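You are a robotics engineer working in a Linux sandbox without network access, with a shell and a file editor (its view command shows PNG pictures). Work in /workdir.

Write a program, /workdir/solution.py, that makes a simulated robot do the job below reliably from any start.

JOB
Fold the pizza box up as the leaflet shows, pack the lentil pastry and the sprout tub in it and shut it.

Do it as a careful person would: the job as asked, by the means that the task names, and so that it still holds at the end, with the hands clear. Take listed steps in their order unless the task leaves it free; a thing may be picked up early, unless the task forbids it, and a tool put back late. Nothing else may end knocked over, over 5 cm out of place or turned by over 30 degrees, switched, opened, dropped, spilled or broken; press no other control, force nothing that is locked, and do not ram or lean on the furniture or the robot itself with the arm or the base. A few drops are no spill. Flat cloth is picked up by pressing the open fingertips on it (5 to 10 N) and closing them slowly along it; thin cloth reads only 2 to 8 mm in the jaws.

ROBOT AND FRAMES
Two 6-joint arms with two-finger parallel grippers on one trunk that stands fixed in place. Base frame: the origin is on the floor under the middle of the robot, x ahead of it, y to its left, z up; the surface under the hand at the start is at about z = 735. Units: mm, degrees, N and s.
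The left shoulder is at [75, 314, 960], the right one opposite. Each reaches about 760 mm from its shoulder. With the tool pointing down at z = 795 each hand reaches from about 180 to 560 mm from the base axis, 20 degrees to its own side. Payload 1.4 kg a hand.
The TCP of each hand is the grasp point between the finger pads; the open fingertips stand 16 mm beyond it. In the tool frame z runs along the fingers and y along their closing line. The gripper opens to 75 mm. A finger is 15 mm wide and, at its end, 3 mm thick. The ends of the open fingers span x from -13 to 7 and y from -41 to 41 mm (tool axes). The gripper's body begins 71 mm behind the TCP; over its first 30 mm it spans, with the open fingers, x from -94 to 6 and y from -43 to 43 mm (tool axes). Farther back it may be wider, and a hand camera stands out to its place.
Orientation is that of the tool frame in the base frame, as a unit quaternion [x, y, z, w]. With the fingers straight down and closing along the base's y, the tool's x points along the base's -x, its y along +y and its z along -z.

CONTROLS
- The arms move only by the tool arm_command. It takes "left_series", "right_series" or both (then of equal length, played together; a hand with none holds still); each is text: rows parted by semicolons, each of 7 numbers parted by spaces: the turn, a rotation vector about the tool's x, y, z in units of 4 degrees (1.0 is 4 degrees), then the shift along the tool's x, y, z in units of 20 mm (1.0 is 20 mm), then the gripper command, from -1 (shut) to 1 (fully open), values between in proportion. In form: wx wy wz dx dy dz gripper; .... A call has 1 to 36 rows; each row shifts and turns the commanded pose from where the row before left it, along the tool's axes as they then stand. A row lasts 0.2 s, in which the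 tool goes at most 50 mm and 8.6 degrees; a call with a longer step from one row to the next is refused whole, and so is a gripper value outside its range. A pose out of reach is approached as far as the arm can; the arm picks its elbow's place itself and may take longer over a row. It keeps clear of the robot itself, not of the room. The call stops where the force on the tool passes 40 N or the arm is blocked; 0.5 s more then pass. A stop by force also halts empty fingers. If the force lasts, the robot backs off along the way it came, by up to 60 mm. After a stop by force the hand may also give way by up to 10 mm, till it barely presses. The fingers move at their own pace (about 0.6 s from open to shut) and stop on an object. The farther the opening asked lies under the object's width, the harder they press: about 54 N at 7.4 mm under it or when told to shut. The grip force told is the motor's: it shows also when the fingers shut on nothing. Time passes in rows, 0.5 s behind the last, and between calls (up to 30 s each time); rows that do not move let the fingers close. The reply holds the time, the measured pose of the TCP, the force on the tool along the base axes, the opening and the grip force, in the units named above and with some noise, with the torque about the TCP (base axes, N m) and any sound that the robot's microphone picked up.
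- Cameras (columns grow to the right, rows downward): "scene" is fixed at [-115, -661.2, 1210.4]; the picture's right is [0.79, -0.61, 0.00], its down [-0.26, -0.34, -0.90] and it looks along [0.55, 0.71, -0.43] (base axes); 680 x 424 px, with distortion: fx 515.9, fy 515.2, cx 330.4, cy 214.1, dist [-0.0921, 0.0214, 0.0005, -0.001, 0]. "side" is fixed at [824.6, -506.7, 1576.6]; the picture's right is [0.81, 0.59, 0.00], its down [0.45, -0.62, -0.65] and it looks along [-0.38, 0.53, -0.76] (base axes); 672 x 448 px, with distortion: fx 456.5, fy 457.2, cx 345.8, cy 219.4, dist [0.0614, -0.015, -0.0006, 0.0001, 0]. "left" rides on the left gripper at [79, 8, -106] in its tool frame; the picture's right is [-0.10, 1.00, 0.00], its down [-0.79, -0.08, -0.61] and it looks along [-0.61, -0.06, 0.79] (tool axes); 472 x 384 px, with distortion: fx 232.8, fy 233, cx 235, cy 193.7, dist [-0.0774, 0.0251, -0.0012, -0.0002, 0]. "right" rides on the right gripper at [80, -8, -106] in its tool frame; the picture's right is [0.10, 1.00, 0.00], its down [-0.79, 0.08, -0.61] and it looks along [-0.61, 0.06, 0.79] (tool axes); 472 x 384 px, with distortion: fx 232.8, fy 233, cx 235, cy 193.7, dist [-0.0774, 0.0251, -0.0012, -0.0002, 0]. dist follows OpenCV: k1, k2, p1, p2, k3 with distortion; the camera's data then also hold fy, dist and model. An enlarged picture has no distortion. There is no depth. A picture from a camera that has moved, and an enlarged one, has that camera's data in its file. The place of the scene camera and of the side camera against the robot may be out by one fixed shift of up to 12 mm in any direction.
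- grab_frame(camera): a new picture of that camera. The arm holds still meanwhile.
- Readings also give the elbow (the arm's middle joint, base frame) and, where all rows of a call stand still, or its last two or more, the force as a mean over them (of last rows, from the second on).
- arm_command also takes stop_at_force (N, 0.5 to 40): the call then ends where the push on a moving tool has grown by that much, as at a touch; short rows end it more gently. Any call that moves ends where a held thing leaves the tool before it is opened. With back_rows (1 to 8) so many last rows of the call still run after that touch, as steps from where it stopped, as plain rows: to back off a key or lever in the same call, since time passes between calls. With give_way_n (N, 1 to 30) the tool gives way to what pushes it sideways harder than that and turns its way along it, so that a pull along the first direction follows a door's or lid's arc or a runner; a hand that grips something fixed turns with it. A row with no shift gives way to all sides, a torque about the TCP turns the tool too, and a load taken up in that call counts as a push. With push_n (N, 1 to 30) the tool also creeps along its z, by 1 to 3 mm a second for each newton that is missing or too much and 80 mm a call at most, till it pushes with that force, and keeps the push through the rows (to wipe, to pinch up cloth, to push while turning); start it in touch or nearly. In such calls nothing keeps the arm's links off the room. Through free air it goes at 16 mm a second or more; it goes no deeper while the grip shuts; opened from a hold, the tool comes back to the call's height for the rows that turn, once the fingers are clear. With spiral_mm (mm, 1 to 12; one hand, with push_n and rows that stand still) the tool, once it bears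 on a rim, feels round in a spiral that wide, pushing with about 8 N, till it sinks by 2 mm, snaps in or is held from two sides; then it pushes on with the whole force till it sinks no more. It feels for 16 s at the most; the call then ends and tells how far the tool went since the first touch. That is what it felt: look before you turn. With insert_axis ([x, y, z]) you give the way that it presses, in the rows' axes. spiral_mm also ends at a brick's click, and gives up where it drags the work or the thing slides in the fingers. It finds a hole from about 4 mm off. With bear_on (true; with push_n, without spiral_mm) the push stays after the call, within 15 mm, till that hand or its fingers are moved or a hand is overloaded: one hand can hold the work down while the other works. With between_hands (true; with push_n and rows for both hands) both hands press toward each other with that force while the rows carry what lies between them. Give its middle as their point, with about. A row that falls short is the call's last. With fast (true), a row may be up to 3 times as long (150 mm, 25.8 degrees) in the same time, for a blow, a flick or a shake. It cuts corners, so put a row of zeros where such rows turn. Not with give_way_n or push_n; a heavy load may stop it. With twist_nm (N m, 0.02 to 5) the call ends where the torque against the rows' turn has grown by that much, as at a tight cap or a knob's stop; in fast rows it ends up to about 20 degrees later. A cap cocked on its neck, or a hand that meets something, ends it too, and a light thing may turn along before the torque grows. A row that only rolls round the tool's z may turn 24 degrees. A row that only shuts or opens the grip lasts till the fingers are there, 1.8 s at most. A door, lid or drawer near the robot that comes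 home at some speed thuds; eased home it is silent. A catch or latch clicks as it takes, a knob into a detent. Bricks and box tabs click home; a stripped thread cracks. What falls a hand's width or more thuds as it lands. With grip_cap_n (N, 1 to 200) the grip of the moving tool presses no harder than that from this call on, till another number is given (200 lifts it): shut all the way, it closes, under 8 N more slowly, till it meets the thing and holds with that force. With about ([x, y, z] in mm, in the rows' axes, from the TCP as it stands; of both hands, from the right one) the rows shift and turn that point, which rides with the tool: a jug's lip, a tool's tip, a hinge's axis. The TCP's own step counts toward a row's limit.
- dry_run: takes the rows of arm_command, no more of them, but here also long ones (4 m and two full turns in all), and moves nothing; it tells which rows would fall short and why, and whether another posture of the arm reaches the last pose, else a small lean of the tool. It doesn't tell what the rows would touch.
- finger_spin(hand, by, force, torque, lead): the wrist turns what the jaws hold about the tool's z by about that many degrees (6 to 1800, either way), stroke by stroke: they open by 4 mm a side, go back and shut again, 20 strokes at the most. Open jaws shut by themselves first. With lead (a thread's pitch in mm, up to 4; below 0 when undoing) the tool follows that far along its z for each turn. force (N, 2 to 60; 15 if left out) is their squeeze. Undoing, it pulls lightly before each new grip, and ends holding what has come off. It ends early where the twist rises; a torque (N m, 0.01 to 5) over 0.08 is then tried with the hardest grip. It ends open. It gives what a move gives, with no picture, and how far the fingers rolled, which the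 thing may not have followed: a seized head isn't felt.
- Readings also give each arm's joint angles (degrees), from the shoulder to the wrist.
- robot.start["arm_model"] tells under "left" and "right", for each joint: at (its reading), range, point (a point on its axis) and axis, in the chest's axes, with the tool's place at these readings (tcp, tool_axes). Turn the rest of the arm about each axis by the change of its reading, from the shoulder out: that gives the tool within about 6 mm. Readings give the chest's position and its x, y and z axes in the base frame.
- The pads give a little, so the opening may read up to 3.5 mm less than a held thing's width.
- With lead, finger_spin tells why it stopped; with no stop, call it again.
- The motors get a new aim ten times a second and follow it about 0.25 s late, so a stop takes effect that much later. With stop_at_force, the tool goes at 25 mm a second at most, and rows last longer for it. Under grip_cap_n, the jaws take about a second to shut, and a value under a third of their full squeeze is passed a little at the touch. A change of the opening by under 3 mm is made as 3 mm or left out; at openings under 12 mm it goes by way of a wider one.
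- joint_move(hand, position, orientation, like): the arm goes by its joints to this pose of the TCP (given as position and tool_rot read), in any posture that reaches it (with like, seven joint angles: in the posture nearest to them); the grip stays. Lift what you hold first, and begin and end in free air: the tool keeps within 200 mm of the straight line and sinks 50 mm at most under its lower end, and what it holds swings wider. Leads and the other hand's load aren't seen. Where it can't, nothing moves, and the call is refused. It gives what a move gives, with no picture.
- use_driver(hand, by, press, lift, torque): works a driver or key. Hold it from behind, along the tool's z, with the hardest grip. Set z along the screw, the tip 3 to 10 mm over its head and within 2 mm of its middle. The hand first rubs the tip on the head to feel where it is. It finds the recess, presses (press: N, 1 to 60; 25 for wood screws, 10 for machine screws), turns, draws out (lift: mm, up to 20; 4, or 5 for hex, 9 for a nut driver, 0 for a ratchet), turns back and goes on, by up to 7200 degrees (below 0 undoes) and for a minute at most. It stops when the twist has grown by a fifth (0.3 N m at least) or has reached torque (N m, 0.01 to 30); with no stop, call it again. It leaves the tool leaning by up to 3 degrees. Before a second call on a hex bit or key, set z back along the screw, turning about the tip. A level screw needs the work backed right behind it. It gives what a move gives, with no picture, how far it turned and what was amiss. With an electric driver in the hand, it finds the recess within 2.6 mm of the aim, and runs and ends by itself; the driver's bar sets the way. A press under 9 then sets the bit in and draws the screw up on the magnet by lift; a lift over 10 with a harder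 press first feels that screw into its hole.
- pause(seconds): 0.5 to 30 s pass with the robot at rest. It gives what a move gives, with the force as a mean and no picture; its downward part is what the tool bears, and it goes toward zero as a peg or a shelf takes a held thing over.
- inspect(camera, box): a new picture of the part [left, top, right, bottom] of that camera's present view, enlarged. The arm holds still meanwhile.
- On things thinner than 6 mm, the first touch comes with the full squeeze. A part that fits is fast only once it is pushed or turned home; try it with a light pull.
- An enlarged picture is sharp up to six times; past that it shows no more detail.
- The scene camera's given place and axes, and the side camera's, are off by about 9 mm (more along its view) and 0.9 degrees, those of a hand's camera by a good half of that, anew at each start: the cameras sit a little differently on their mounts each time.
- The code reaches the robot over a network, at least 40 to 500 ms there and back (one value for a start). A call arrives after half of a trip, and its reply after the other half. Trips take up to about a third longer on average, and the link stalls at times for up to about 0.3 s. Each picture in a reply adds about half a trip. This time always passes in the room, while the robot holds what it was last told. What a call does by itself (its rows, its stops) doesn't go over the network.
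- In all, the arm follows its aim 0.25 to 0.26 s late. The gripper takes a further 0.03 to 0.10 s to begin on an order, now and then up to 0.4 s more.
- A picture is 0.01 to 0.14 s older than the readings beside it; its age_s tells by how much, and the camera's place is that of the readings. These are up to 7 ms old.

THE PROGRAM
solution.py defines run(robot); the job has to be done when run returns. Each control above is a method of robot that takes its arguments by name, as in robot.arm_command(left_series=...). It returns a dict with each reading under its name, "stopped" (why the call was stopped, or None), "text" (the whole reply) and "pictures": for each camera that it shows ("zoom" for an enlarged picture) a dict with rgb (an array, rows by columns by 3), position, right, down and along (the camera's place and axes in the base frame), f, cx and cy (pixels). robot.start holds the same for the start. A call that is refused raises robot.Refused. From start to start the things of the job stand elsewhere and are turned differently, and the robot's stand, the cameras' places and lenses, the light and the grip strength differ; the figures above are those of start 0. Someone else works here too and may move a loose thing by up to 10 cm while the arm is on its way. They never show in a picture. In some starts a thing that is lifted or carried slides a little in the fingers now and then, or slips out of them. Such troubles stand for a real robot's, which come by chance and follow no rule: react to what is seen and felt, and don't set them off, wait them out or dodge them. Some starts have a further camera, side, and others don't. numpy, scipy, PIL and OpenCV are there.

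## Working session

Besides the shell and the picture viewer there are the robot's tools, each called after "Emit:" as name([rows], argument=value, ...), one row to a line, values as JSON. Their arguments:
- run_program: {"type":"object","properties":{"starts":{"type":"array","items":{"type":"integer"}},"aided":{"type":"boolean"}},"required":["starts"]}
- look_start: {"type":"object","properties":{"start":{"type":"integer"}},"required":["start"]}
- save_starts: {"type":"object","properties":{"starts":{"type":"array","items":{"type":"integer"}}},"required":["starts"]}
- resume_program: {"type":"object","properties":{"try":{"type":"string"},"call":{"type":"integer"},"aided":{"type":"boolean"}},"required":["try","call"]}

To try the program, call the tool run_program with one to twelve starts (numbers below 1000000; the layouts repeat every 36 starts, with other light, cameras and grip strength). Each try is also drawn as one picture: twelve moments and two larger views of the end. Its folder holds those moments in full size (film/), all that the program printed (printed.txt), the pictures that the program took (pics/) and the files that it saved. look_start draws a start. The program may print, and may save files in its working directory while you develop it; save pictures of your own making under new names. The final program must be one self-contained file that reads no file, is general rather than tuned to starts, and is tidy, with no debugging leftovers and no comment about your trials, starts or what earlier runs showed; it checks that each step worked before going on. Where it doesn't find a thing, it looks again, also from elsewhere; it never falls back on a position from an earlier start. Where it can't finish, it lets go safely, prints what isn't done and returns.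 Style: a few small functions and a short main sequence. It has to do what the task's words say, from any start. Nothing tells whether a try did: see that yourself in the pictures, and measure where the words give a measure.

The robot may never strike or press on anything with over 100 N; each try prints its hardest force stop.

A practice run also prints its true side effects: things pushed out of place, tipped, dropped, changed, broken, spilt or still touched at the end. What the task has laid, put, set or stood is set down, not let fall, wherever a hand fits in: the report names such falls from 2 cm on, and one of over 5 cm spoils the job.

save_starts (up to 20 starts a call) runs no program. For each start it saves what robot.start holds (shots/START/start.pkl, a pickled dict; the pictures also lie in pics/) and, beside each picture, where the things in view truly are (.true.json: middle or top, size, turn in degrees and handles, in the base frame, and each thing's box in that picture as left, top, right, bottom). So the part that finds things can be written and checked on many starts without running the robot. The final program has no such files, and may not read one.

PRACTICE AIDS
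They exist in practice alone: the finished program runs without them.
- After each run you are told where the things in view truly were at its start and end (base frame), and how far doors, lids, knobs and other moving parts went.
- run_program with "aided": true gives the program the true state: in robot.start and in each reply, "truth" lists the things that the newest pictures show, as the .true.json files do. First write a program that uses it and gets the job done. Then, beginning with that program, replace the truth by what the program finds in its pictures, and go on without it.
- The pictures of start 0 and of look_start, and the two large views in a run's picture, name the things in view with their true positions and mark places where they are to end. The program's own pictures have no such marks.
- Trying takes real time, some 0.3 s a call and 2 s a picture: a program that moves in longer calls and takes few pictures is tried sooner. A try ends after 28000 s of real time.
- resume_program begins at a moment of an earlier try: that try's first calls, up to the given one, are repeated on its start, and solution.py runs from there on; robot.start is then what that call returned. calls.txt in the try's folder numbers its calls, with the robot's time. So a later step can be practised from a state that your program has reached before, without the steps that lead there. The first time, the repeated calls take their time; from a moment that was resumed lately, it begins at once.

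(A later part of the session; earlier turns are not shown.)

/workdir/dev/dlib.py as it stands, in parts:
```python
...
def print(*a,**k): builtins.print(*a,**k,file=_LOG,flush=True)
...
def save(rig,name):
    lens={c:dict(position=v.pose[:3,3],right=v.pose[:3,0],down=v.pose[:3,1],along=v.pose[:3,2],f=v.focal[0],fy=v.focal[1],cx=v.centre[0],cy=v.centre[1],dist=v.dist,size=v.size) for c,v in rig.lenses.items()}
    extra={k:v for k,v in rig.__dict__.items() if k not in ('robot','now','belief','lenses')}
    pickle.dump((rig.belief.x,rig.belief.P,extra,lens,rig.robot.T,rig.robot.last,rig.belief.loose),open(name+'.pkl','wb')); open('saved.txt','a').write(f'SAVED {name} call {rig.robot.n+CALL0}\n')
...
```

```bash
cd /workdir; cat src/l_food.py src/m_main.py; cat dev/spy.sh dev/warn.sh
```

```text
# ---------------------------------------------------------------- the food

Food = namedtuple("Food", "name length width height squeeze tint")
PASTRY = Food("lentil pastry", 116, 44, 29, 4, (0.1, 0.4))
TUB = Food("sprout tub", 56, 56, 34, 8, (0.3, 0.5))


def stencil(food, yaw, bands):
    """Weights that add up the first of these bands round the food's outline and take off the others."""
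    along, across = np.tensordot(turn(Z, -yaw)[:2, :2], np.mgrid[-80:81:2, -80:81:2], 1)
    out = np.hypot(np.maximum(np.abs(along) - (food.length - food.width) / 2, 0), across) - food.width / 2
    masks = [(out > low) & (out <= high) for low, high in bands]
    return masks[0] / masks[0].sum() - np.mean([mask / mask.sum() for mask in masks[1:]], 0)


def spot_food(rig, food):
    """How clearly, from 0 to 1, the left hand's camera shows the tub's green rim or the orange pastry, and where."""
    red, green, blue = from_above(rig, food.height * (1 if food is TUB else 0.55))
    orange = np.log(red / blue)
    if food is TUB:
        hue, yaws, bands = np.log(green / np.maximum(red, blue)), [0], ((-5, 0), (3, 12), (-30, -9))
    else:
        hue, yaws, bands = orange, np.arange(-90, 90, 3), ((-30, 0), (2, 16))
    wood = np.median(hue[orange >= np.nanmean(orange)])
    tint = np.nan_to_num(np.interp(hue - wood, food.tint, (0, 1)))
    scores = np.array([cv2.filter2D(tint, -1, stencil(food, yaw, bands)) for yaw in yaws])
    k, i, j = np.unravel_index(scores.argmax(), scores.shape)
    return scores.max(), np.array([*MAP[i, j, :2], yaws[k]])


def find_food(rig, food):
    """Look for a food from where the left hand is, and then all over the table. Returns its (x, y, yaw)."""
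    best = spot_food(rig, food)
    for y, x in product((200, 370, 0), (400, 550, 280)):
        if best[0] < 0.58:
            look_at(rig, x, y)
            best = max(best, spot_food(rig, food), key=lambda found: found[0])
    if best[0] < 0.3:
        raise Trouble(f"the {food.name} is not to be seen")
    return best[1]


def wrapped(degrees, period):
    return (degrees + period / 2) % period - period / 2


def outward(x, y):
    return heading_of((x, y) - arm_base("left")[1][:2])


def gripping(grip, up=0):
    """The left hand's pose on a food at (x, y), rolled from the way in which the arm reaches out, and leant."""
    x, y, roll, lean = grip
    return pose(turn(Z, outward(x, y) + roll) @ leaning("left", 0, lean), (x, y, TABLE + 22 + up))


def food_grips(rig, food, place, goal):
    """The grips on a food that lies at these two (x, y, yaw), leaning alike."""
    def best(lean, x, y, yaw, skews):
        if food is TUB:
            rolls = [(roll, abs(roll) / 30) for roll in range(-90, 91, 30)]
        else:
            rolls = [(wrapped(yaw + flip + skew - outward(x, y), 360), abs(skew) / 5)
                     for flip in (0, 180) for skew in skews]
        rooms = [rig.room("left", [gripping((x, y, roll, lean), up) for up in (0, 65)], 15) for roll, _ in rolls]
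        return max((min(8, room) + room / 100 - cost, (x, y, roll, lean)) for room, (roll, cost) in zip(rooms, rolls))

    pairs = [(best(lean, *place, (0, -10, 10, -20, 20)), best(lean, *goal, [0])) for lean in range(-20, 36, 5)]
    first, last = max(pairs, key=lambda pair: min(pair[0][0], pair[1][0]) - abs(pair[0][1][3]) / 10)
    return np.array(first[1]), np.array(last[1])


def take_food(rig, food, place, grip):
    """Look at a food once more from close by and shut the fingers softly on it. Returns the grip as it then is."""
    rig.travel("left", [gripping(grip, 70)], OPEN)
    score, nearer = spot_food(rig, food)
    turned = wrapped(nearer[2] - place[2], 180)
    if score < 0.4 or np.hypot(*(nearer - place)[:2]) > 25 or abs(turned) > 15:
        raise Trouble(f"the {food.name} is not where it was")
    grip = np.array([*nearer[:2], grip[2] + turned + outward(*grip[:2]) - outward(*nearer[:2]), grip[3]])
    rig.go("left", [gripping(grip, 55)], food.width + 22)
    rig.go("left", [gripping(grip)], step=10)
    rig.busy.add("left")
    rig.move("left", [gripping(grip)] * 9, 0, grip_cap_n=food.squeeze)
    if abs(rig.width("left") - food.width) > 12:
        raise Trouble(f"the fingers did not get the {food.name}")
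    return grip


def move_food(rig, food, place, goal, floor, lift):
    """Carry a food from where it lies to the goal, `floor` above the table, and set it down."""
    first, last = food_grips(rig, food, place, goal)
    first, width = take_food(rig, food, place, first), rig.width("left")
    across = [gripping(grip, lift + floor) for grip in np.linspace(first, last, 5)]
    down = gripping(last, floor + 1)
    try:
        for path, step in ((across[:1], 10), (across[1:], 15), ([down], 6)):
            rig.move("left", path, step=step)
            if rig.width("left") < width - 12:
                raise Trouble(f"the {food.name} slipped out of the fingers")
            rig.go("left", path[-1:], step=step)
    except Trouble:
        here = rig.tool("left")
        if rig.width("left") > width - 12:
            rig.move("left", [shifted(here, Z * (down - here)[2, 3])], step=5, stop_at_force=8)
        raise
    rig.let_go("left")


def clear_way(rig):
    """Move food that lies where the blank has to go farther to the left."""
    start = rig.belief.corners()
    limit = max(start[:, 1].max(), apply(on_table(*near_work(rig)) @ inv(rig.belief.box()), start)[:, 1].max()) + 20
    for food in sorted((PASTRY, TUB), key=lambda food: -find_food(rig, food)[1]):
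        for _ in range(4):
            x, y, yaw = find_food(rig, food)
            if y - food.length / 2 > limit:
                break
            attempt(rig, move_food, food, (x, y, yaw), (min(x, 540), limit + 25 + food.length / 2, 90), 0, 42)
        else:
            raise Trouble(f"the {food.name} is still in the way")


def spine(rig, food, place):
    """Points along the middle of a food that lies at (x, y, yaw), in the box frame."""
    half = (food.length - food.width) / 2
    points = place[:2] + np.linspace(-half, half, 9)[:, None] * way_of(place[2])
    return apply(inv(rig.belief.box()), np.pad(points, ((0, 0), (0, 1))))[:, :2]


def in_tray(rig, food, place):
    return (np.abs(spine(rig, food, place)) + food.width / 2 < (SIDE_X + 6, END_Y + 6)).all()


def free_spot(rig, food):
    """Where in the tray a food goes: the pastry along the near wall, the tub well clear of it."""
    if food is PASTRY:
        return -36, -2
    pastry = spine(rig, PASTRY, find_food(rig, PASTRY))
    return max(product((34, 0, -34), (15, 34, -15, -34)),
               key=lambda spot: min(64, np.linalg.norm(pastry - spot, axis=1).min()))


def pack(rig, food):
    """Put a food into the tray. One that has slipped into it is taken up again and set in its place."""
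    settled = False
    for _ in range(6):
        survey(rig)
        place = find_food(rig, food)
        inside = in_tray(rig, food, place)
        if inside and settled:
            return
        goal = *apply(rig.belief.box(), (*free_spot(rig, food), 0))[:2], rig.belief["box"][2] + 90
        settled = attempt(rig, move_food, food, place, goal, CARD, 62) is not None or inside
    raise Trouble(f"the {food.name} is not in the box")


# ---------------------------------------------------------------- the job

def attempt(rig, action, *details):
    """Do an action and take the hands off, also where it goes wrong. Returns the creases it worked, or None."""
    try:
        return action(rig, *details) or {}
    except (Trouble, rig.robot.Refused) as trouble:
        print(f"{action.__name__}: {trouble}")
        rig.aim = {hand: tool_pose(rig.now, hand) for hand in HANDS}
    finally:
        for hand in HANDS:
            rig.let_go(hand)


def work(rig, wanted, action, *details):
    """Do an action and see what came of it; where it went wrong, any crease may have moved."""
    survey(rig, attempt(rig, action, *details) or {**rig.belief.loose_angles(), **wanted})


def short_of(rig, wanted):
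    return max(angle - rig.belief.angle(name) for name, angle in wanted.items())


def until(rig, wanted, tries, action, *details):
    """Repeat an action till the creases stand at least at the wanted angles."""
    for _ in range(tries):
        if short_of(rig, wanted) <= 0:
            return
        work(rig, wanted, action, *details)
    if short_of(rig, wanted) > 9:
        raise Trouble(f"the {', '.join(wanted)} would not stay folded")


def get_ready(rig):
    find_box(rig)
    calibrate(rig)
    rig.edge = table_edge(rig)
    clear_way(rig)
    bring_blank(rig, near_work(rig))
    calibrate(rig)


def fold_sides(rig):
    for side, name in SIDE.items():
        until(rig, {name: 80}, 20, raise_wall, side)


def fold_all_ears(rig):
    for end in (BACK, FRONT):
        until(rig, {f"{name} {END[end]} ear": EAR_REST[end] - 10 for name in SIDE.values()}, 3, fold_ears, end)


def fold_front(rig):
    until(rig, {"front": 28}, 5, raise_front)
    until(rig, {"top": 42}, 3, crease_top)
    for _ in range(4):
        work(rig, {"front": 70, "top": 65, "inner": 60}, roll_front)
        if rig.clicks and rig.belief.angle("front") > 80:
            work(rig, {"front": 90}, seat_tabs)
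            if rig.belief.angle("front") > 84:
                while rig.belief.loose:
                    rig.belief.expect(rig.belief.loose.pop(), 90, 1)
                return
        survey(rig, rig.belief.loose_angles())
    raise Trouble("the tabs would not click home")


def fold_lid(rig):
    until(rig, {"back": 20}, 4, raise_lid)
    for side, name in SIDE.items():
        until(rig, {name + " wing": 86}, 3, fold_wing, side)
    until(rig, {"flap": 48}, 3, fold_flap)


def pack_food(rig):
    for food in (PASTRY, TUB):
        pack(rig, food)


def shut_box(rig):
    for _ in range(4):
        if lid_slope(rig) > 4:
            until(rig, {"flap": 48}, 3, fold_flap)
            work(rig, SHUT, shut)
    if lid_slope(rig) > 4 or short_of(rig, {name + " wing": 45 for name in SIDE.values()}) > 0:
        raise Trouble("the lid would not stay shut with its wings inside")


STEPS = [("bring the blank within reach", get_ready), ("fold the side walls up", fold_sides),
         ("fold the ears in", fold_all_ears), ("fold the front wall up and over", fold_front),
         ("fold the lid, its wings and its flap", fold_lid), ("pack the food", pack_food), ("shut the box", shut_box)]


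def run(robot):
    rig = Rig(robot)
    for done, (_, step) in enumerate(STEPS):
        if all(attempt(rig, step) is None for _ in range(2)):
            print("Stopped. Not done: " + "; ".join(text for text, _ in STEPS[done:]) + ".")
            return
    print("The box is folded, packed and shut.")
#!/bin/bash
# spy.sh RUN FROM TO
awk -v a=$2 -v b=$3 '$1>=a && $1<=b' /workdir/runs/$1*/spy.txt | sed "s/arm_command//; s/_series//g; s/'//g; s/\[\]$//; s/, /,/g; s/: /:/g; s/the force on the tool passed its limit at/F/" | grep -v inspect | cut -c1-${4:-130}
#!/bin/bash
# warn.sh RUN : short digest of the dev logs of a batch
cd /workdir; for d in runs/$1*; do echo "== $(basename $d | cut -c10-) front x$(grep -c '^raise_front q' $d/log.txt) minq $(grep -o ' q[0-9]*' $d/log.txt | tr -d ' q' | sort -n | head -1): $(grep -v ' q[0-9]\|heard: click, click$\|^DONE' $d/log.txt | sed 's/ off \[.*//; s/out of reach, approached as far as the arm can.*/OOR/; s/; the commanded.*//' | cut -c1-75 | uniq -c | sed 's/^ *1 //' | head -14 | tr '\n' '|')"; done
```

```bash
cd /workdir; dev/spy.sh 082_start1752 40 105 230; ls runs/082_start1752 runs/082_start1752/film; ls runs/082_start1752/pics | tr '\n' ' ' | cut -c1-2000
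```

```text
40 move_food ut tub  {left:1} 57.2 [(l,[526.7,179.6,816.3],[-5.0,2.3,0.0],75.0)] 
41 move_food ut tub  {left:6} 59.2 [(l,[527.4,180.7,762.2],[5.5,-1.6,-0.4],75.0)] 
42 move_food ut tub  {left:1} 60.3 [(l,[527.3,179.3,759.5],[-1.4,0.5,1.5],75.0)] 
43 move_food ut tub  {left:9,grip_cap_n:8} 64.4 [(l,[527.9,179.6,758.7],[-2.0,-0.5,-0.3],53.8)] 
44 move_food ut tub  {left:5} 66.3 [(l,[527.7,179.1,797.8],[-2.5,0.7,-2.3],53.8)] 
45 move_food ut tub  {left:1} 67.3 [(l,[527.8,179.0,797.8],[-0.8,0.4,-0.9],53.8)] 
46 move_food ut tub  {left:1} 68.4 [(l,[527.9,179.5,803.4],[10.6,-2.4,-0.7],53.8)] 
47 move_food ut tub  {left:4} 70.0 [(l,[523.0,213.7,803.7],[-6.7,0.1,-0.5],53.8)] 
48 move_food ut tub  {left:1} 71.0 [(l,[523.3,213.6,803.9],[-3.4,0.8,0.3],53.8)] 
49 move_food ut tub  {left:7} 73.3 [(l,[524.3,214.1,764.9],[-0.7,-0.7,-0.2],53.8)] 
50 move_food ut tub  {left:1} 74.3 [(l,[524.2,214.1,764.9],[0.2,-0.6,-0.2],53.8)] 
51 move_food ut tub  {left:1} 75.4 [(l,[522.8,213.2,759.8],[0.5,-0.1,0.6],53.8)] 
52 move_food ut tub  {left:6,grip_cap_n:200} 77.4 [(l,[518.7,213.1,818.3],[1.2,-0.3,-2.0],73.9)] 
53 move_food ut tub grab_frame {camera:left} None [] 
54 move_food ut tub grab_frame {camera:left} None [] 
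55 move_food ut tub  {left:2} 80.0 [(l,[518.3,212.4,862.4],[-1.9,0.5,-1.9],73.9)] 
56 move_food ut tub  {left:9} 82.6 [(l,[371.2,220.9,999.7],[3.6,0.0,2.0],73.9)] 
57 move_food ut tub  {left:1} 83.7 [(l,[370.9,220.6,1004.4],[-3.0,0.6,-1.8],73.9)] 
58 move_food ut tub grab_frame {camera:left} None [] 
59 move_food pastry  {left:1} 85.7 [(l,[371.0,220.6,1004.4],[-2.6,-0.5,-1.6],73.9)] 
60 move_food pastry  {left:15} 89.5 [(l,[356.3,141.5,835.3],[-0.6,0.3,1.1],73.9)] 
61 move_food pastry  {left:1} 90.5 [(l,[357.5,144.3,830.8],[-1.3,-0.3,2.1],73.9)] 
62 move_food pastry grab_frame {camera:left} None [] 
63 move_food pastry  {left:1} 92.4 [(l,[359.5,139.2,816.2],[-0.2,1.3,1.8],65.8)] 
64 move_food pastry  {left:6} 94.5 [(l,[358.6,138.6,766.1],[1.9,1.3,14.1],65.8)] 
65 move_food pastry  {left:1} 95.5 [(l,[358.3,139.1,762.8],[1.6,2.1,19.0],65.8)] 
66 move_food pastry  {left:9,grip_cap_n:4} 103.0 [(l,[342.5,142.5,761.9],[-0.9,2.2,14.7],12.9)] 
67 move_food pastry  {left:6,grip_cap_n:200} 105.0 [(l,[356.8,139.4,816.1],[3.3,-0.9,-1.8],32.8)] 
68 move_food pastry grab_frame {camera:left} None [] 
69 move_food pastry  {left:2} 107.2 [(l,[354.7,138.9,862.9],[1.1,0.5,-0.6],32.8)] 
70 move_food pastry  {left:29} 113.8 [(l,[329.2,111.8,821.1],[-0.1,0.2,2.2],75.0)] 
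71 move_food pastry  {left:1} 114.8 [(l,[314.2,113.3,826.0],[-1.7,3.6,-0.5],75.0)] 
72 move_food pastry  {left:1} 115.9 [(l,[314.6,113.9,828.0],[0.0,0.3,-1.3],75.0)] 
73 move_food pastry grab_frame {camera:left} None [] 
74 move_food pastry  {left:1} 117.7 [(l,[319.9,119.1,814.4],[-1.6,0.4,1.8],66.1)] 
75 move_food pastry  {left:6} 119.8 [(l,[320.8,119.7,759.5],[-1.4,-0.6,1.2],66.1)] 
76 move_food pastry  {left:1} 120.8 [(l,[319.2,120.0,757.3],[0.2,-0.1,0.7],66.1)] 
77 move_food pastry  {left:9,grip_cap_n:4} 125.0 [(l,[319.5,120.2,757.1],[-0.2,0.2,0.3],35.8)] 
78 move_food pastry  {left:5} 126.9 [(l,[320.2,120.5,780.0],[-1.6,0.6,0.0],18.8)] [stopped in row 3 (left hand):the held thing left the tool; the commanded pose is now the measured one]
79 move_food pastry  {left:6,grip_cap_n:200} 128.9 [(l,[319.6,120.1,839.0],[0.5,0.0,-3.2],38.9)] 
80 move_food pastry grab_frame {camera:left} None [] 
81 move_food pastry  {left:1} 130.9 [(l,[320.2,120.4,861.4],[0.1,-0.5,-2.4],38.9)] 
82 move_food pastry  {left:3} 132.3 [(l,[322.3,120.2,827.2],[-1.1,0.7,1.8],74.8)] 
83 move_food pastry grab_frame {camera:left} None [] 
84 move_food pastry  {left:1} 134.7 [(l,[323.5,122.4,812.6],[0.0,-0.1,1.0],65.8)] 
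85 move_food pastry  {left:6} 136.8 [(l,[324.1,122.2,758.1],[-0.5,0.3,1.2],65.8)] 
86 move_food pastry  {left:9,grip_cap_n:4} 141.2 [(l,[324.9,124.8,759.1],[-0.2,-0.2,4.1],33.3)] 
87 move_food pastry  {left:5} 142.6 [(l,[323.5,122.3,778.2],[-0.5,2.2,-0.6],22.4)] [stopped in row 3 (left hand):the held thing left the tool; the commanded pose is now the measured one]
88 move_food pastry  {left:3} 144.0 [(l,[323.1,122.5,799.2],[1.4,-0.1,-1.3],0.0)] 
89 move_food pastry  {left:12} 147.2 [(l,[321.3,240.7,799.4],[3.4,-1.7,-1.3],0.0)] 
90 move_food pastry  {left:6,grip_cap_n:200} 149.3 [(l,[320.5,241.9,860.2],[-0.9,0.6,-0.8],0.0)] 
91 move_food pastry grab_frame {camera:left} None [] 
92 move_food pastry  {left:1} 151.2 [(l,[321.1,241.8,862.1],[-1.1,-0.4,-0.4],0.0)] 
93 move_food pastry  {left:15} 155.2 [(l,[371.7,222.5,1003.2],[1.4,-0.1,1.1],75.0)] 
94 move_food pastry grab_frame {camera:left} None [] 
95 move_food pastry  {left:1} 157.1 [(l,[371.7,222.5,1003.2],[1.0,0.7,0.8],75.0)] 
96 move_food pastry  {left:32} 164.3 [(l,[318.4,123.8,831.3],[0.4,-0.2,2.3],75.0)] 
97 move_food pastry  {left:1} 165.3 [(l,[316.6,121.8,826.3],[0.5,1.0,1.5],75.0)] 
98 move_food pastry grab_frame {camera:left} None [] 
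99 move_food pastry  {left:1} 167.4 [(l,[321.8,118.5,810.6],[3.2,-2.5,-0.8],66.1)] 
100 move_food pastry  {left:1} 168.4 [(l,[323.6,121.1,811.4],[-2.4,1.6,0.0],66.1)] 
101 move_food pastry  {left:6} 170.4 [(l,[324.1,121.1,758.8],[-0.5,-0.6,1.0],66.1)] 
102 move_food pastry  {left:9,grip_cap_n:4} 174.0 [(l,[326.4,123.4,761.8],[1.1,-1.4,-0.1],24.1)] [stopped in row 4 (left hand):the held thing left the tool; the commanded pose is now the measured one]
103 move_food pastry  {left:6,grip_cap_n:200} 176.0 [(l,[325.6,124.3,821.0],[2.2,-1.6,-2.4],44.2)] 
104 get_ready grab_frame {camera:scene} None [] 
105 get_ready  {left:15} 182.6 [(l,[414.5,-48.8,890.1],[-7.2,7.3,-1.6],75.0)] 
runs/082_start1752:
calls.txt
data.pkl
film
film.png
log.txt
pics
printed.txt
solution.py
spy.txt

runs/082_start1752/film:
00_0s.png
01_11s.png
02_37s.png
03_56s.png
04_75s.png
05_94s.png
06_129s.png
07_155s.png
08_176s.png
09_209s.png
10_262s.png
11_295s.png
000_left.json 000_left.png 000_right.json 000_right.png 000_scene.json 000_scene.png 000_side.json 000_side.png 001_scene.json 001_scene.png 006_zoom.json 006_zoom.png 007_left.json 007_left.png 010_zoom.json 010_zoom.png 011_left.json 011_left.png 014_zoom.json 014_zoom.png 015_left.json 015_left.png 021_zoom.json 021_zoom.png 022_right.json 022_right.png 025_zoom.json 025_zoom.png 026_right.json 026_right.png 030_zoom.json 030_zoom.png 031_right.json 031_right.png 035_zoom.json 035_zoom.png 036_zoom.json 036_zoom.png 037_zoom.json 037_zoom.png 041_left.json 041_left.png 042_left.json 042_left.png 043_left.json 043_left.png 044_left.json 044_left.png 048_left.json 048_left.png 065_left.json 065_left.png 066_left.json 066_left.png 071_left.json 071_left.png 076_left.json 076_left.png 084_left.json 084_left.png 090_left.json 090_left.png 099_left.json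 099_left.png 102_left.json 102_left.png 112_left.json 112_left.png 116_left.json 116_left.png 121_left.json 121_left.png 128_scene.json 128_scene.png 130_zoom.json 130_zoom.png 131_left.json 131_left.png 134_zoom.json 134_zoom.png 135_left.json 135_left.png 137_zoom.json 137_zoom.png 138_left.json 138_left.png 144_zoom.json 144_zoom.png 145_right.json 145_right.png 147_zoom.json 147_zoom.png 148_right.json 148_right.png 151_zoom.json 151_zoom.png 152_right.json 152_right.png 155_zoom.json 155_zoom.png 156_zoom.json 156_zoom.png 157_zoom.json 157_zoom.png 162_left.json 162_left.png 163_left.json 163_left.png 164_left.json 164_left.png 165_left.json 165_left.png 166_left.json 166_left.png 170_left.json 170_left.png 178_left.json 178_left.png 182_left.json 182_left.png 187_left.json 187_left.png 191_left.json 191_left.png 197_left.json 197_left.png 201_left.json 201_left.png 
```

```bash
cd /workdir; cat src/f_rig.py
```

```text
# ---------------------------------------------------------------- moving

TIP = np.array([0, 0, 16.0])
HAND_CORNERS = np.array([(0, -41, 16), (0, 41, 16), (-94, 43, -71), (-94, -43, -71), (6, 43, -71), (6, -43, -71),
                         (100, 0, -106), (-44, 0, -166), (-94, 0, -130)])
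TRUNK_X, TRUNK_Z = 140, 865


class Trouble(Exception):
    """The job can't go on."""


def between(A, B, share):
    w = rotvec(B[:3, :3] @ A[:3, :3].T)
    return pose(from_rotvec(w * share) @ A[:3, :3], A[:3, 3] + (B[:3, 3] - A[:3, 3]) * share)


def gap(A, B):
    """How far apart two poses are: mm, degrees."""
    return np.linalg.norm(B[:3, 3] - A[:3, 3]), np.linalg.norm(rotvec(A[:3, :3].T @ B[:3, :3]))


def shifted(T, by):
    return pose(p=by) @ T


def tip_height(T, opening):
    """How far the lowest corner of the fingertips is above the table."""
    return apply(T, [(x, y * (opening / 2 + 3), TIP[2]) for x in (-6, 6) for y in (-1, 1)])[:, 2].min() - TABLE


def leaning(hand, yaw, out, aside=0):
    """Fingers down, then turned, and leant so that they point away from the robot and toward the other arm."""
    return turn(X, arm_base(hand)[0] * aside) @ turn(Y, -out) @ turn(Z, yaw) @ DOWN


def tip_at(R, point):
    return pose(R, point - R @ TIP)


def looking(hand, eye, target):
    """The tool pose that has the hand's camera at the eye, with the target in the free part of its picture."""
    along = unit(target - eye)
    y = unit(np.cross(X, along))
    R = np.column_stack([np.cross(y, along), y, along]) @ turn(Y, 17)
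    return pose(R, eye - R @ MOUNT[hand][:3, 3])


def in_steps(start, path, step):
    """The poses of a path, no more than `step` mm and 7 degrees apart."""
    steps = []
    for A, B in zip([start] + path, path):
        mm, degrees = gap(A, B)
        count = max(1, int(np.ceil(max(mm / step, degrees / 7))))
        steps += [between(A, B, (i + 1) / count) for i in range(count)]
    return steps


class Rig:
    """The robot, with its newest readings and the poses that its hands were last told."""

    def __init__(self, robot):
        self.robot, self.now, self.belief = robot, robot.start, Belief()
        self.aim = {hand: tool_pose(self.now, hand) for hand in HANDS}
        self.opening = {hand: min(OPEN, self.now[hand + "_opening"]) for hand in HANDS}
        self.lenses = {name: View(name, robot.start["pictures"][name]) for name in ("scene", "right", "left")}
        self.busy = set()  # the hands that are at work on something
        self.top = TABLE  # how high the card may stand
        self.clicks = 0  # how many were heard
        self.edge = None  # how far ahead the table begins

    def tool(self, hand):
        """The hand's true pose in the base frame."""
        return self.belief.tool(hand, tool_pose(self.now, hand))

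    def told(self, hand):
        return self.belief.tool(hand, self.aim[hand])

    def force(self, hand):
        return np.array(self.now[hand + "_force"])

    def width(self, hand):
        return self.now[hand + "_opening"]

    def room(self, hand, poses, margin=50):
        """How freely the arm reaches all of these poses, this far from the trunk: below 0 it doesn't."""
        corners = np.concatenate([apply(T, HAND_CORNERS) for T in poses])
        trunk = np.maximum(corners[:, 0] - TRUNK_X, corners[:, 2] - TRUNK_Z).min()
        return min(trunk - margin, *(self.belief.reading(hand, T)[1] for T in poses))

    def row(self, hand, T, opening):
        """The row that leads to this true pose; the hand's aim goes along."""
        read = self.belief.reading(hand, T)[0]
        D, self.aim[hand], self.opening[hand] = inv(self.aim[hand]) @ read, read, np.clip(opening, 0, OPEN)
        numbers = *rotvec(D[:3, :3]) / 4, *D[:3, 3] / 20, 2 * self.opening[hand] / OPEN - 1
        return " ".join(f"{v:.5f}" for v in numbers)

    def play(self, tracks, step=30, **options):
        """Lead one or both hands through lists of (true pose, opening), till the end or till they are stopped."""
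        steps = {}
        for hand, track in tracks.items():
            before = [self.told(hand)] + [T for T, _ in track]
            steps[hand] = [(U, opening) for A, (B, opening) in zip(before, track) for U in in_steps(A, [B], step)]
        count = max(map(len, steps.values()))
        for first in range(0, count, 36):
            series = {hand + "_series": ";".join(self.row(hand, *track[min(i, len(track) - 1)])
                                                 for i in range(first, min(first + 36, count)))
                      for hand, track in steps.items()}
            self.now = self.robot.arm_command(**series, **options)
            self.clicks += self.now["text"].count("click")
            if self.now["stopped"]:
                self.aim.update({hand: tool_pose(self.now, hand) for hand in tracks})
                if "force" in self.now["stopped"] and "stop_at_force" not in options:
                    raise Trouble(f"the {' or the '.join(tracks)} hand met too much resistance")
                break

    def move(self, hand, path, opening=None, **options):
        opening = self.opening[hand] if opening is None else opening
        self.play({hand: [(T, opening) for T in path]}, **options)

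    def lead(self, hand, track, chunk):
        """Follow a track under load: after every few poses, aim past it by as much as the hand fell short."""
        past = np.zeros(3)
        for first in range(0, len(track), chunk):
            part = track[first:first + chunk]
            self.play({hand: [(shifted(T, past), opening) for T, opening in part]}, step=10)
            past = np.clip(past + 0.8 * (part[-1][0] - self.tool(hand))[:3, 3], -20, 20)

    def go(self, hand, path, opening=None, step=30):
        """Move through free air and make sure that the hand arrives."""
        for _ in range(4):
            self.move(hand, path, opening, step=step)
            mm, degrees = gap(self.tool(hand), path[-1])
            if mm < 2.2 and degrees < 1.2:
                return
            path, self.aim[hand] = path[-1:], tool_pose(self.now, hand)
        if mm > 6:
            raise Trouble(f"the {hand} hand did not get where it has to go")

    def raised(self, hand, T, height):
        """This pose, lifted till both fingertips are at the height, and drawn in as far as the arm needs."""
        T = shifted(T, Z * max(0, height - tip_height(T, OPEN)))
        tip = apply(T, TIP)
        axis = np.cross(unit((tip - arm_base(hand)[1]) * (1, 1, 0)), Z)
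        leant = [about(tip, turn(axis, degrees)) @ T for degrees in sorted(range(-30, 61, 3), key=abs)]
        return next((U for U in leant if self.room(hand, [U]) > 6), T)

    def travel(self, hand, path, opening):
        """Rise, swing over by the joints to above the path's first pose, and go down along the path."""
        height = max(110, self.top - TABLE + 45)
        self.move(hand, [self.raised(hand, self.told(hand), height)])
        above = self.raised(hand, path[0], height)
        a, b = (arm_joints(hand, T)[0] for T in (self.told(hand), above))
        count = int(np.abs(b - a).max() / 6) + 1
        swing = [arm_frames(hand, a + (b - a) * i / count)[-1] for i in range(1, count + 1)]
        swing = [shifted(T, Z * max(0, TABLE + height - 10 - apply(T, HAND_CORNERS)[:, 2].min())) for T in swing]
        self.go(hand, swing + [above, path[0]], opening, step=40)
        if path[1:]:
            self.go(hand, path[1:], step=10)

    def park(self, hand):
        """Wait in front of the shoulder, with the hand's camera on the box."""
        corners = self.belief.corners()
        eye = 290, {"left": 280, "right": -390}[hand], max(TABLE + 330, self.top + 190)
        T = self.raised(hand, looking(hand, np.array(eye), (corners.min(0) + corners.max(0)) / 2), 0)
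        if hand not in self.busy and gap(self.told(hand), T)[0] > 20:
            self.travel(hand, [T], OPEN)

    def let_go(self, hand):
        """Open the fingers a little and draw the hand back from its work."""
        for _ in range(2):
            if hand in self.busy:
                T, opening = self.tool(hand), self.opening[hand]
                if opening < self.width(hand) - 1:
                    opening = self.width(hand) + 20
                with suppress(Trouble):
                    self.move(hand, [shifted(T, unit(Z - T[:3, 2]) * mm) for mm in (1, 2, 4, 15, 60)], opening,
                              grip_cap_n=200)
                    self.busy.remove(hand)

    def picture(self, camera, box=None, parked=False):
        if box is None:
            return View(camera, self.robot.grab_frame(camera=camera)["pictures"][camera], parked)
        return View(camera, self.robot.inspect(camera=camera, box=[int(v) for v in box])["pictures"]["zoom"], parked)

    def close_up(self, camera, points):
        """An enlarged picture of the part of a parked camera's view where these points lie."""
        lens = self.lenses[camera]
        at = self.tool(camera) @ self.belief.mount(camera) if camera in HANDS else self.belief.camera(lens)
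        uv = lens.pixels(apply(inv(at), points))
        low = np.clip(uv.min(0) - 20, 0, lens.size - 60)
        return self.picture(camera, (*low, *np.clip(uv.max(0) + 20, low + 60, lens.size)), True)
```

```bash
cd /workdir; grep -n "grab_frame" runs/082_start1752/calls.txt | sed -n 8,30p | cut -c1-100; cat runs/082_start1752/printed.txt | head -30; python3 - <<'E'
from PIL import Image
d='runs/082_start1752/pics/'
names=['043_left','044_left','048_left','065_left','066_left','071_left','076_left','084_left','090_left']
W,H=472,384
S=Image.new('RGB',(W*3,H*3))
for i,n in enumerate(names):
    S.paste(Image.open(d+n+'.png').convert('RGB').resize((W,H)),((i%3)*W,(i//3)*H))
S.save('dev/m.png')
E
```

```text
33:33 49.7 s grab_frame
34:34 50.2 s grab_frame
35:35 51.0 s grab_frame
36:36 51.5 s grab_frame
39:39 56.0 s grab_frame
53:53 77.7 s grab_frame
54:54 78.2 s grab_frame
58:58 84.0 s grab_frame
62:62 90.8 s grab_frame
68:68 105.3 s grab_frame
73:73 116.2 s grab_frame
80:80 129.3 s grab_frame
83:83 132.6 s grab_frame
91:91 149.6 s grab_frame
94:94 155.4 s grab_frame
98:98 165.7 s grab_frame
104:104 176.3 s grab_frame
107:107 183.4 s grab_frame
110:110 186.8 s grab_frame
113:113 191.4 s grab_frame
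119:119 201.9 s grab_frame
122:122 205.4 s grab_frame
125:125 210.0 s grab_frame
```

View /workdir/dev/m.png

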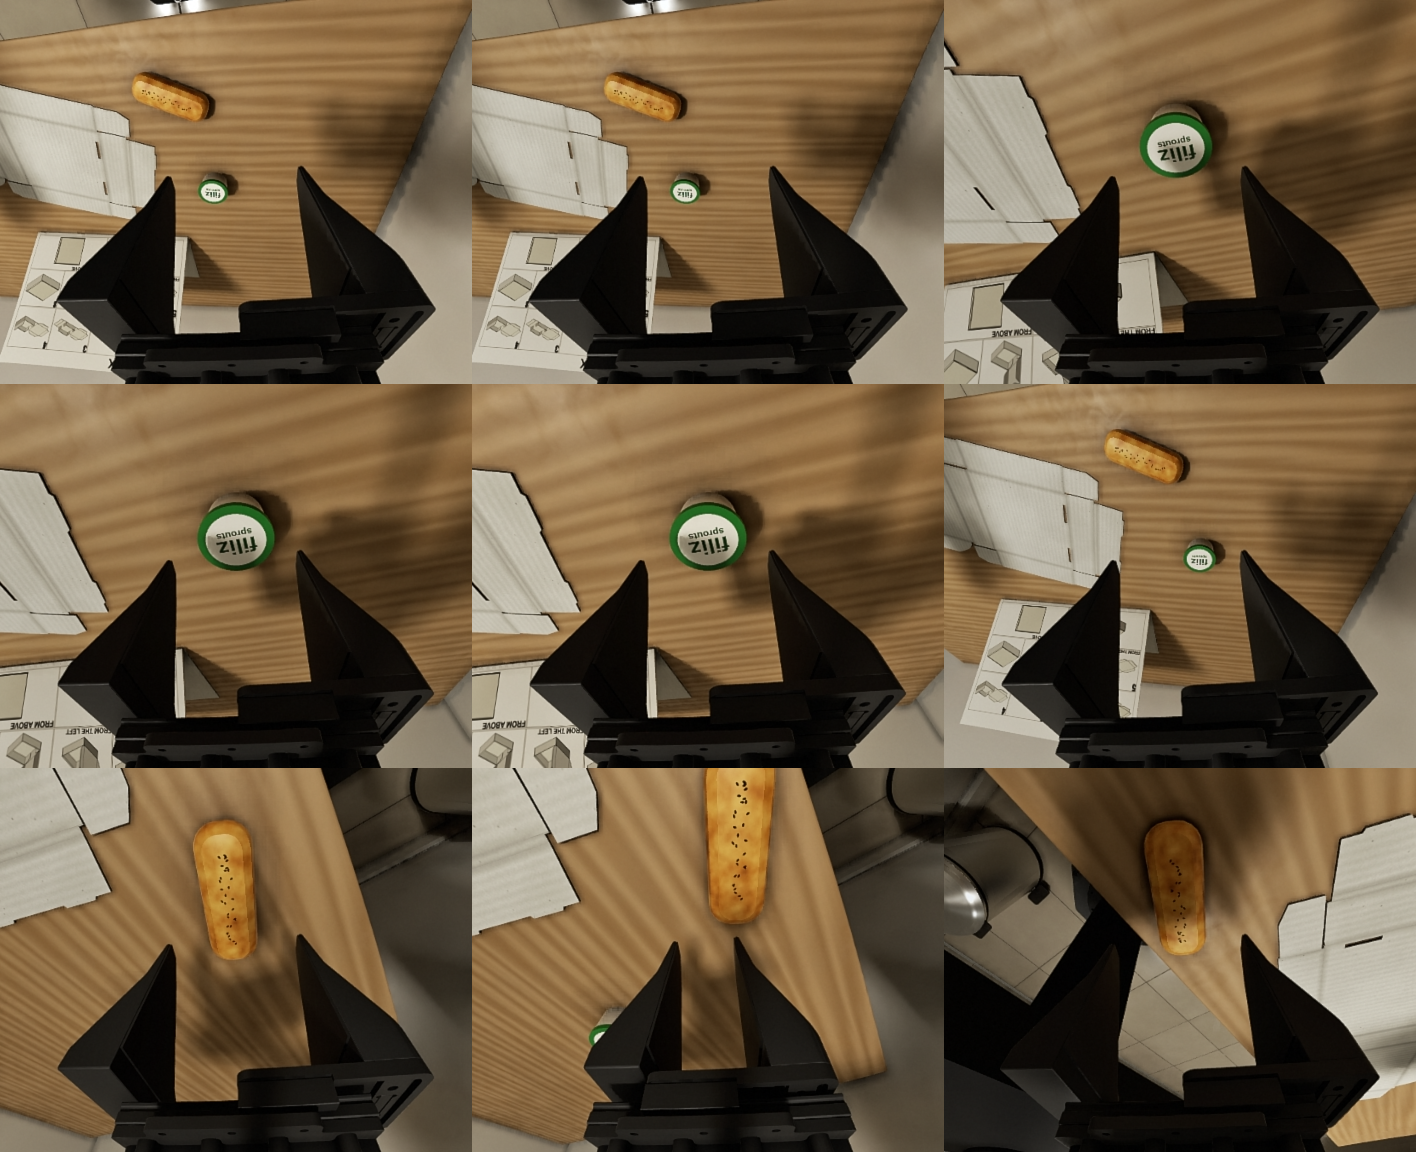

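```bash
cd /workdir; python3 - <<'E'
from PIL import Image
d='runs/082_start1752/film/'
ims=[Image.open(d+n).convert('RGB') for n in ['04_75s.png','05_94s.png','06_129s.png','11_295s.png']]
print(ims[0].size)
W,H=ims[0].size
S=Image.new('RGB',(W*2,H*2))
for i,m in enumerate(ims): S.paste(m,((i%2)*W,(i//2)*H))
S.save('dev/m.png')
E
sed -n 55,70p runs/082_start1752/calls.txt | cut -c1-200
```

```text
(640, 400)
55 80.0 s arm_command
56 82.6 s arm_command
57 83.7 s arm_command
58 84.0 s grab_frame
59 85.7 s arm_command
60 89.5 s arm_command
61 90.5 s arm_command
62 90.8 s grab_frame
63 92.4 s arm_command
64 94.5 s arm_command
65 95.5 s arm_command
66 103.0 s arm_command
67 105.0 s arm_command
68 105.3 s grab_frame
69 107.2 s arm_command
70 113.8 s arm_command
```

View /workdir/dev/m.png

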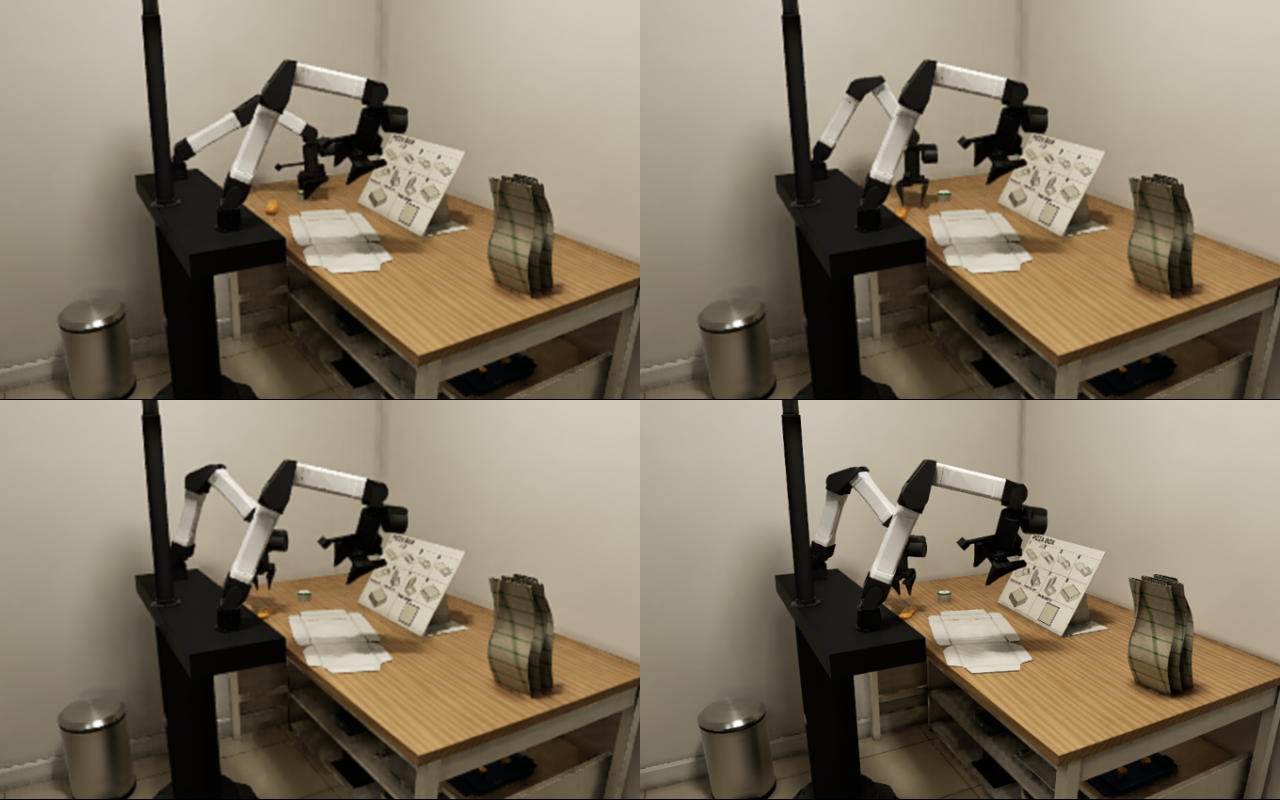

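```bash
cd /workdir; python3 - <<'E'
from PIL import Image
d='runs/082_start1752/film/'
ims=[Image.open(d+n).convert('RGB').crop((220,150,340,240)).resize((600,450),Image.LANCZOS) for n in ['04_75s.png','05_94s.png','06_129s.png','11_295s.png']]
W,H=ims[0].size
S=Image.new('RGB',(W*2,H*2))
for i,m in enumerate(ims): S.paste(m,((i%2)*W,(i//2)*H))
S.save('dev/m.png')
E
```

```text
(no output)
```

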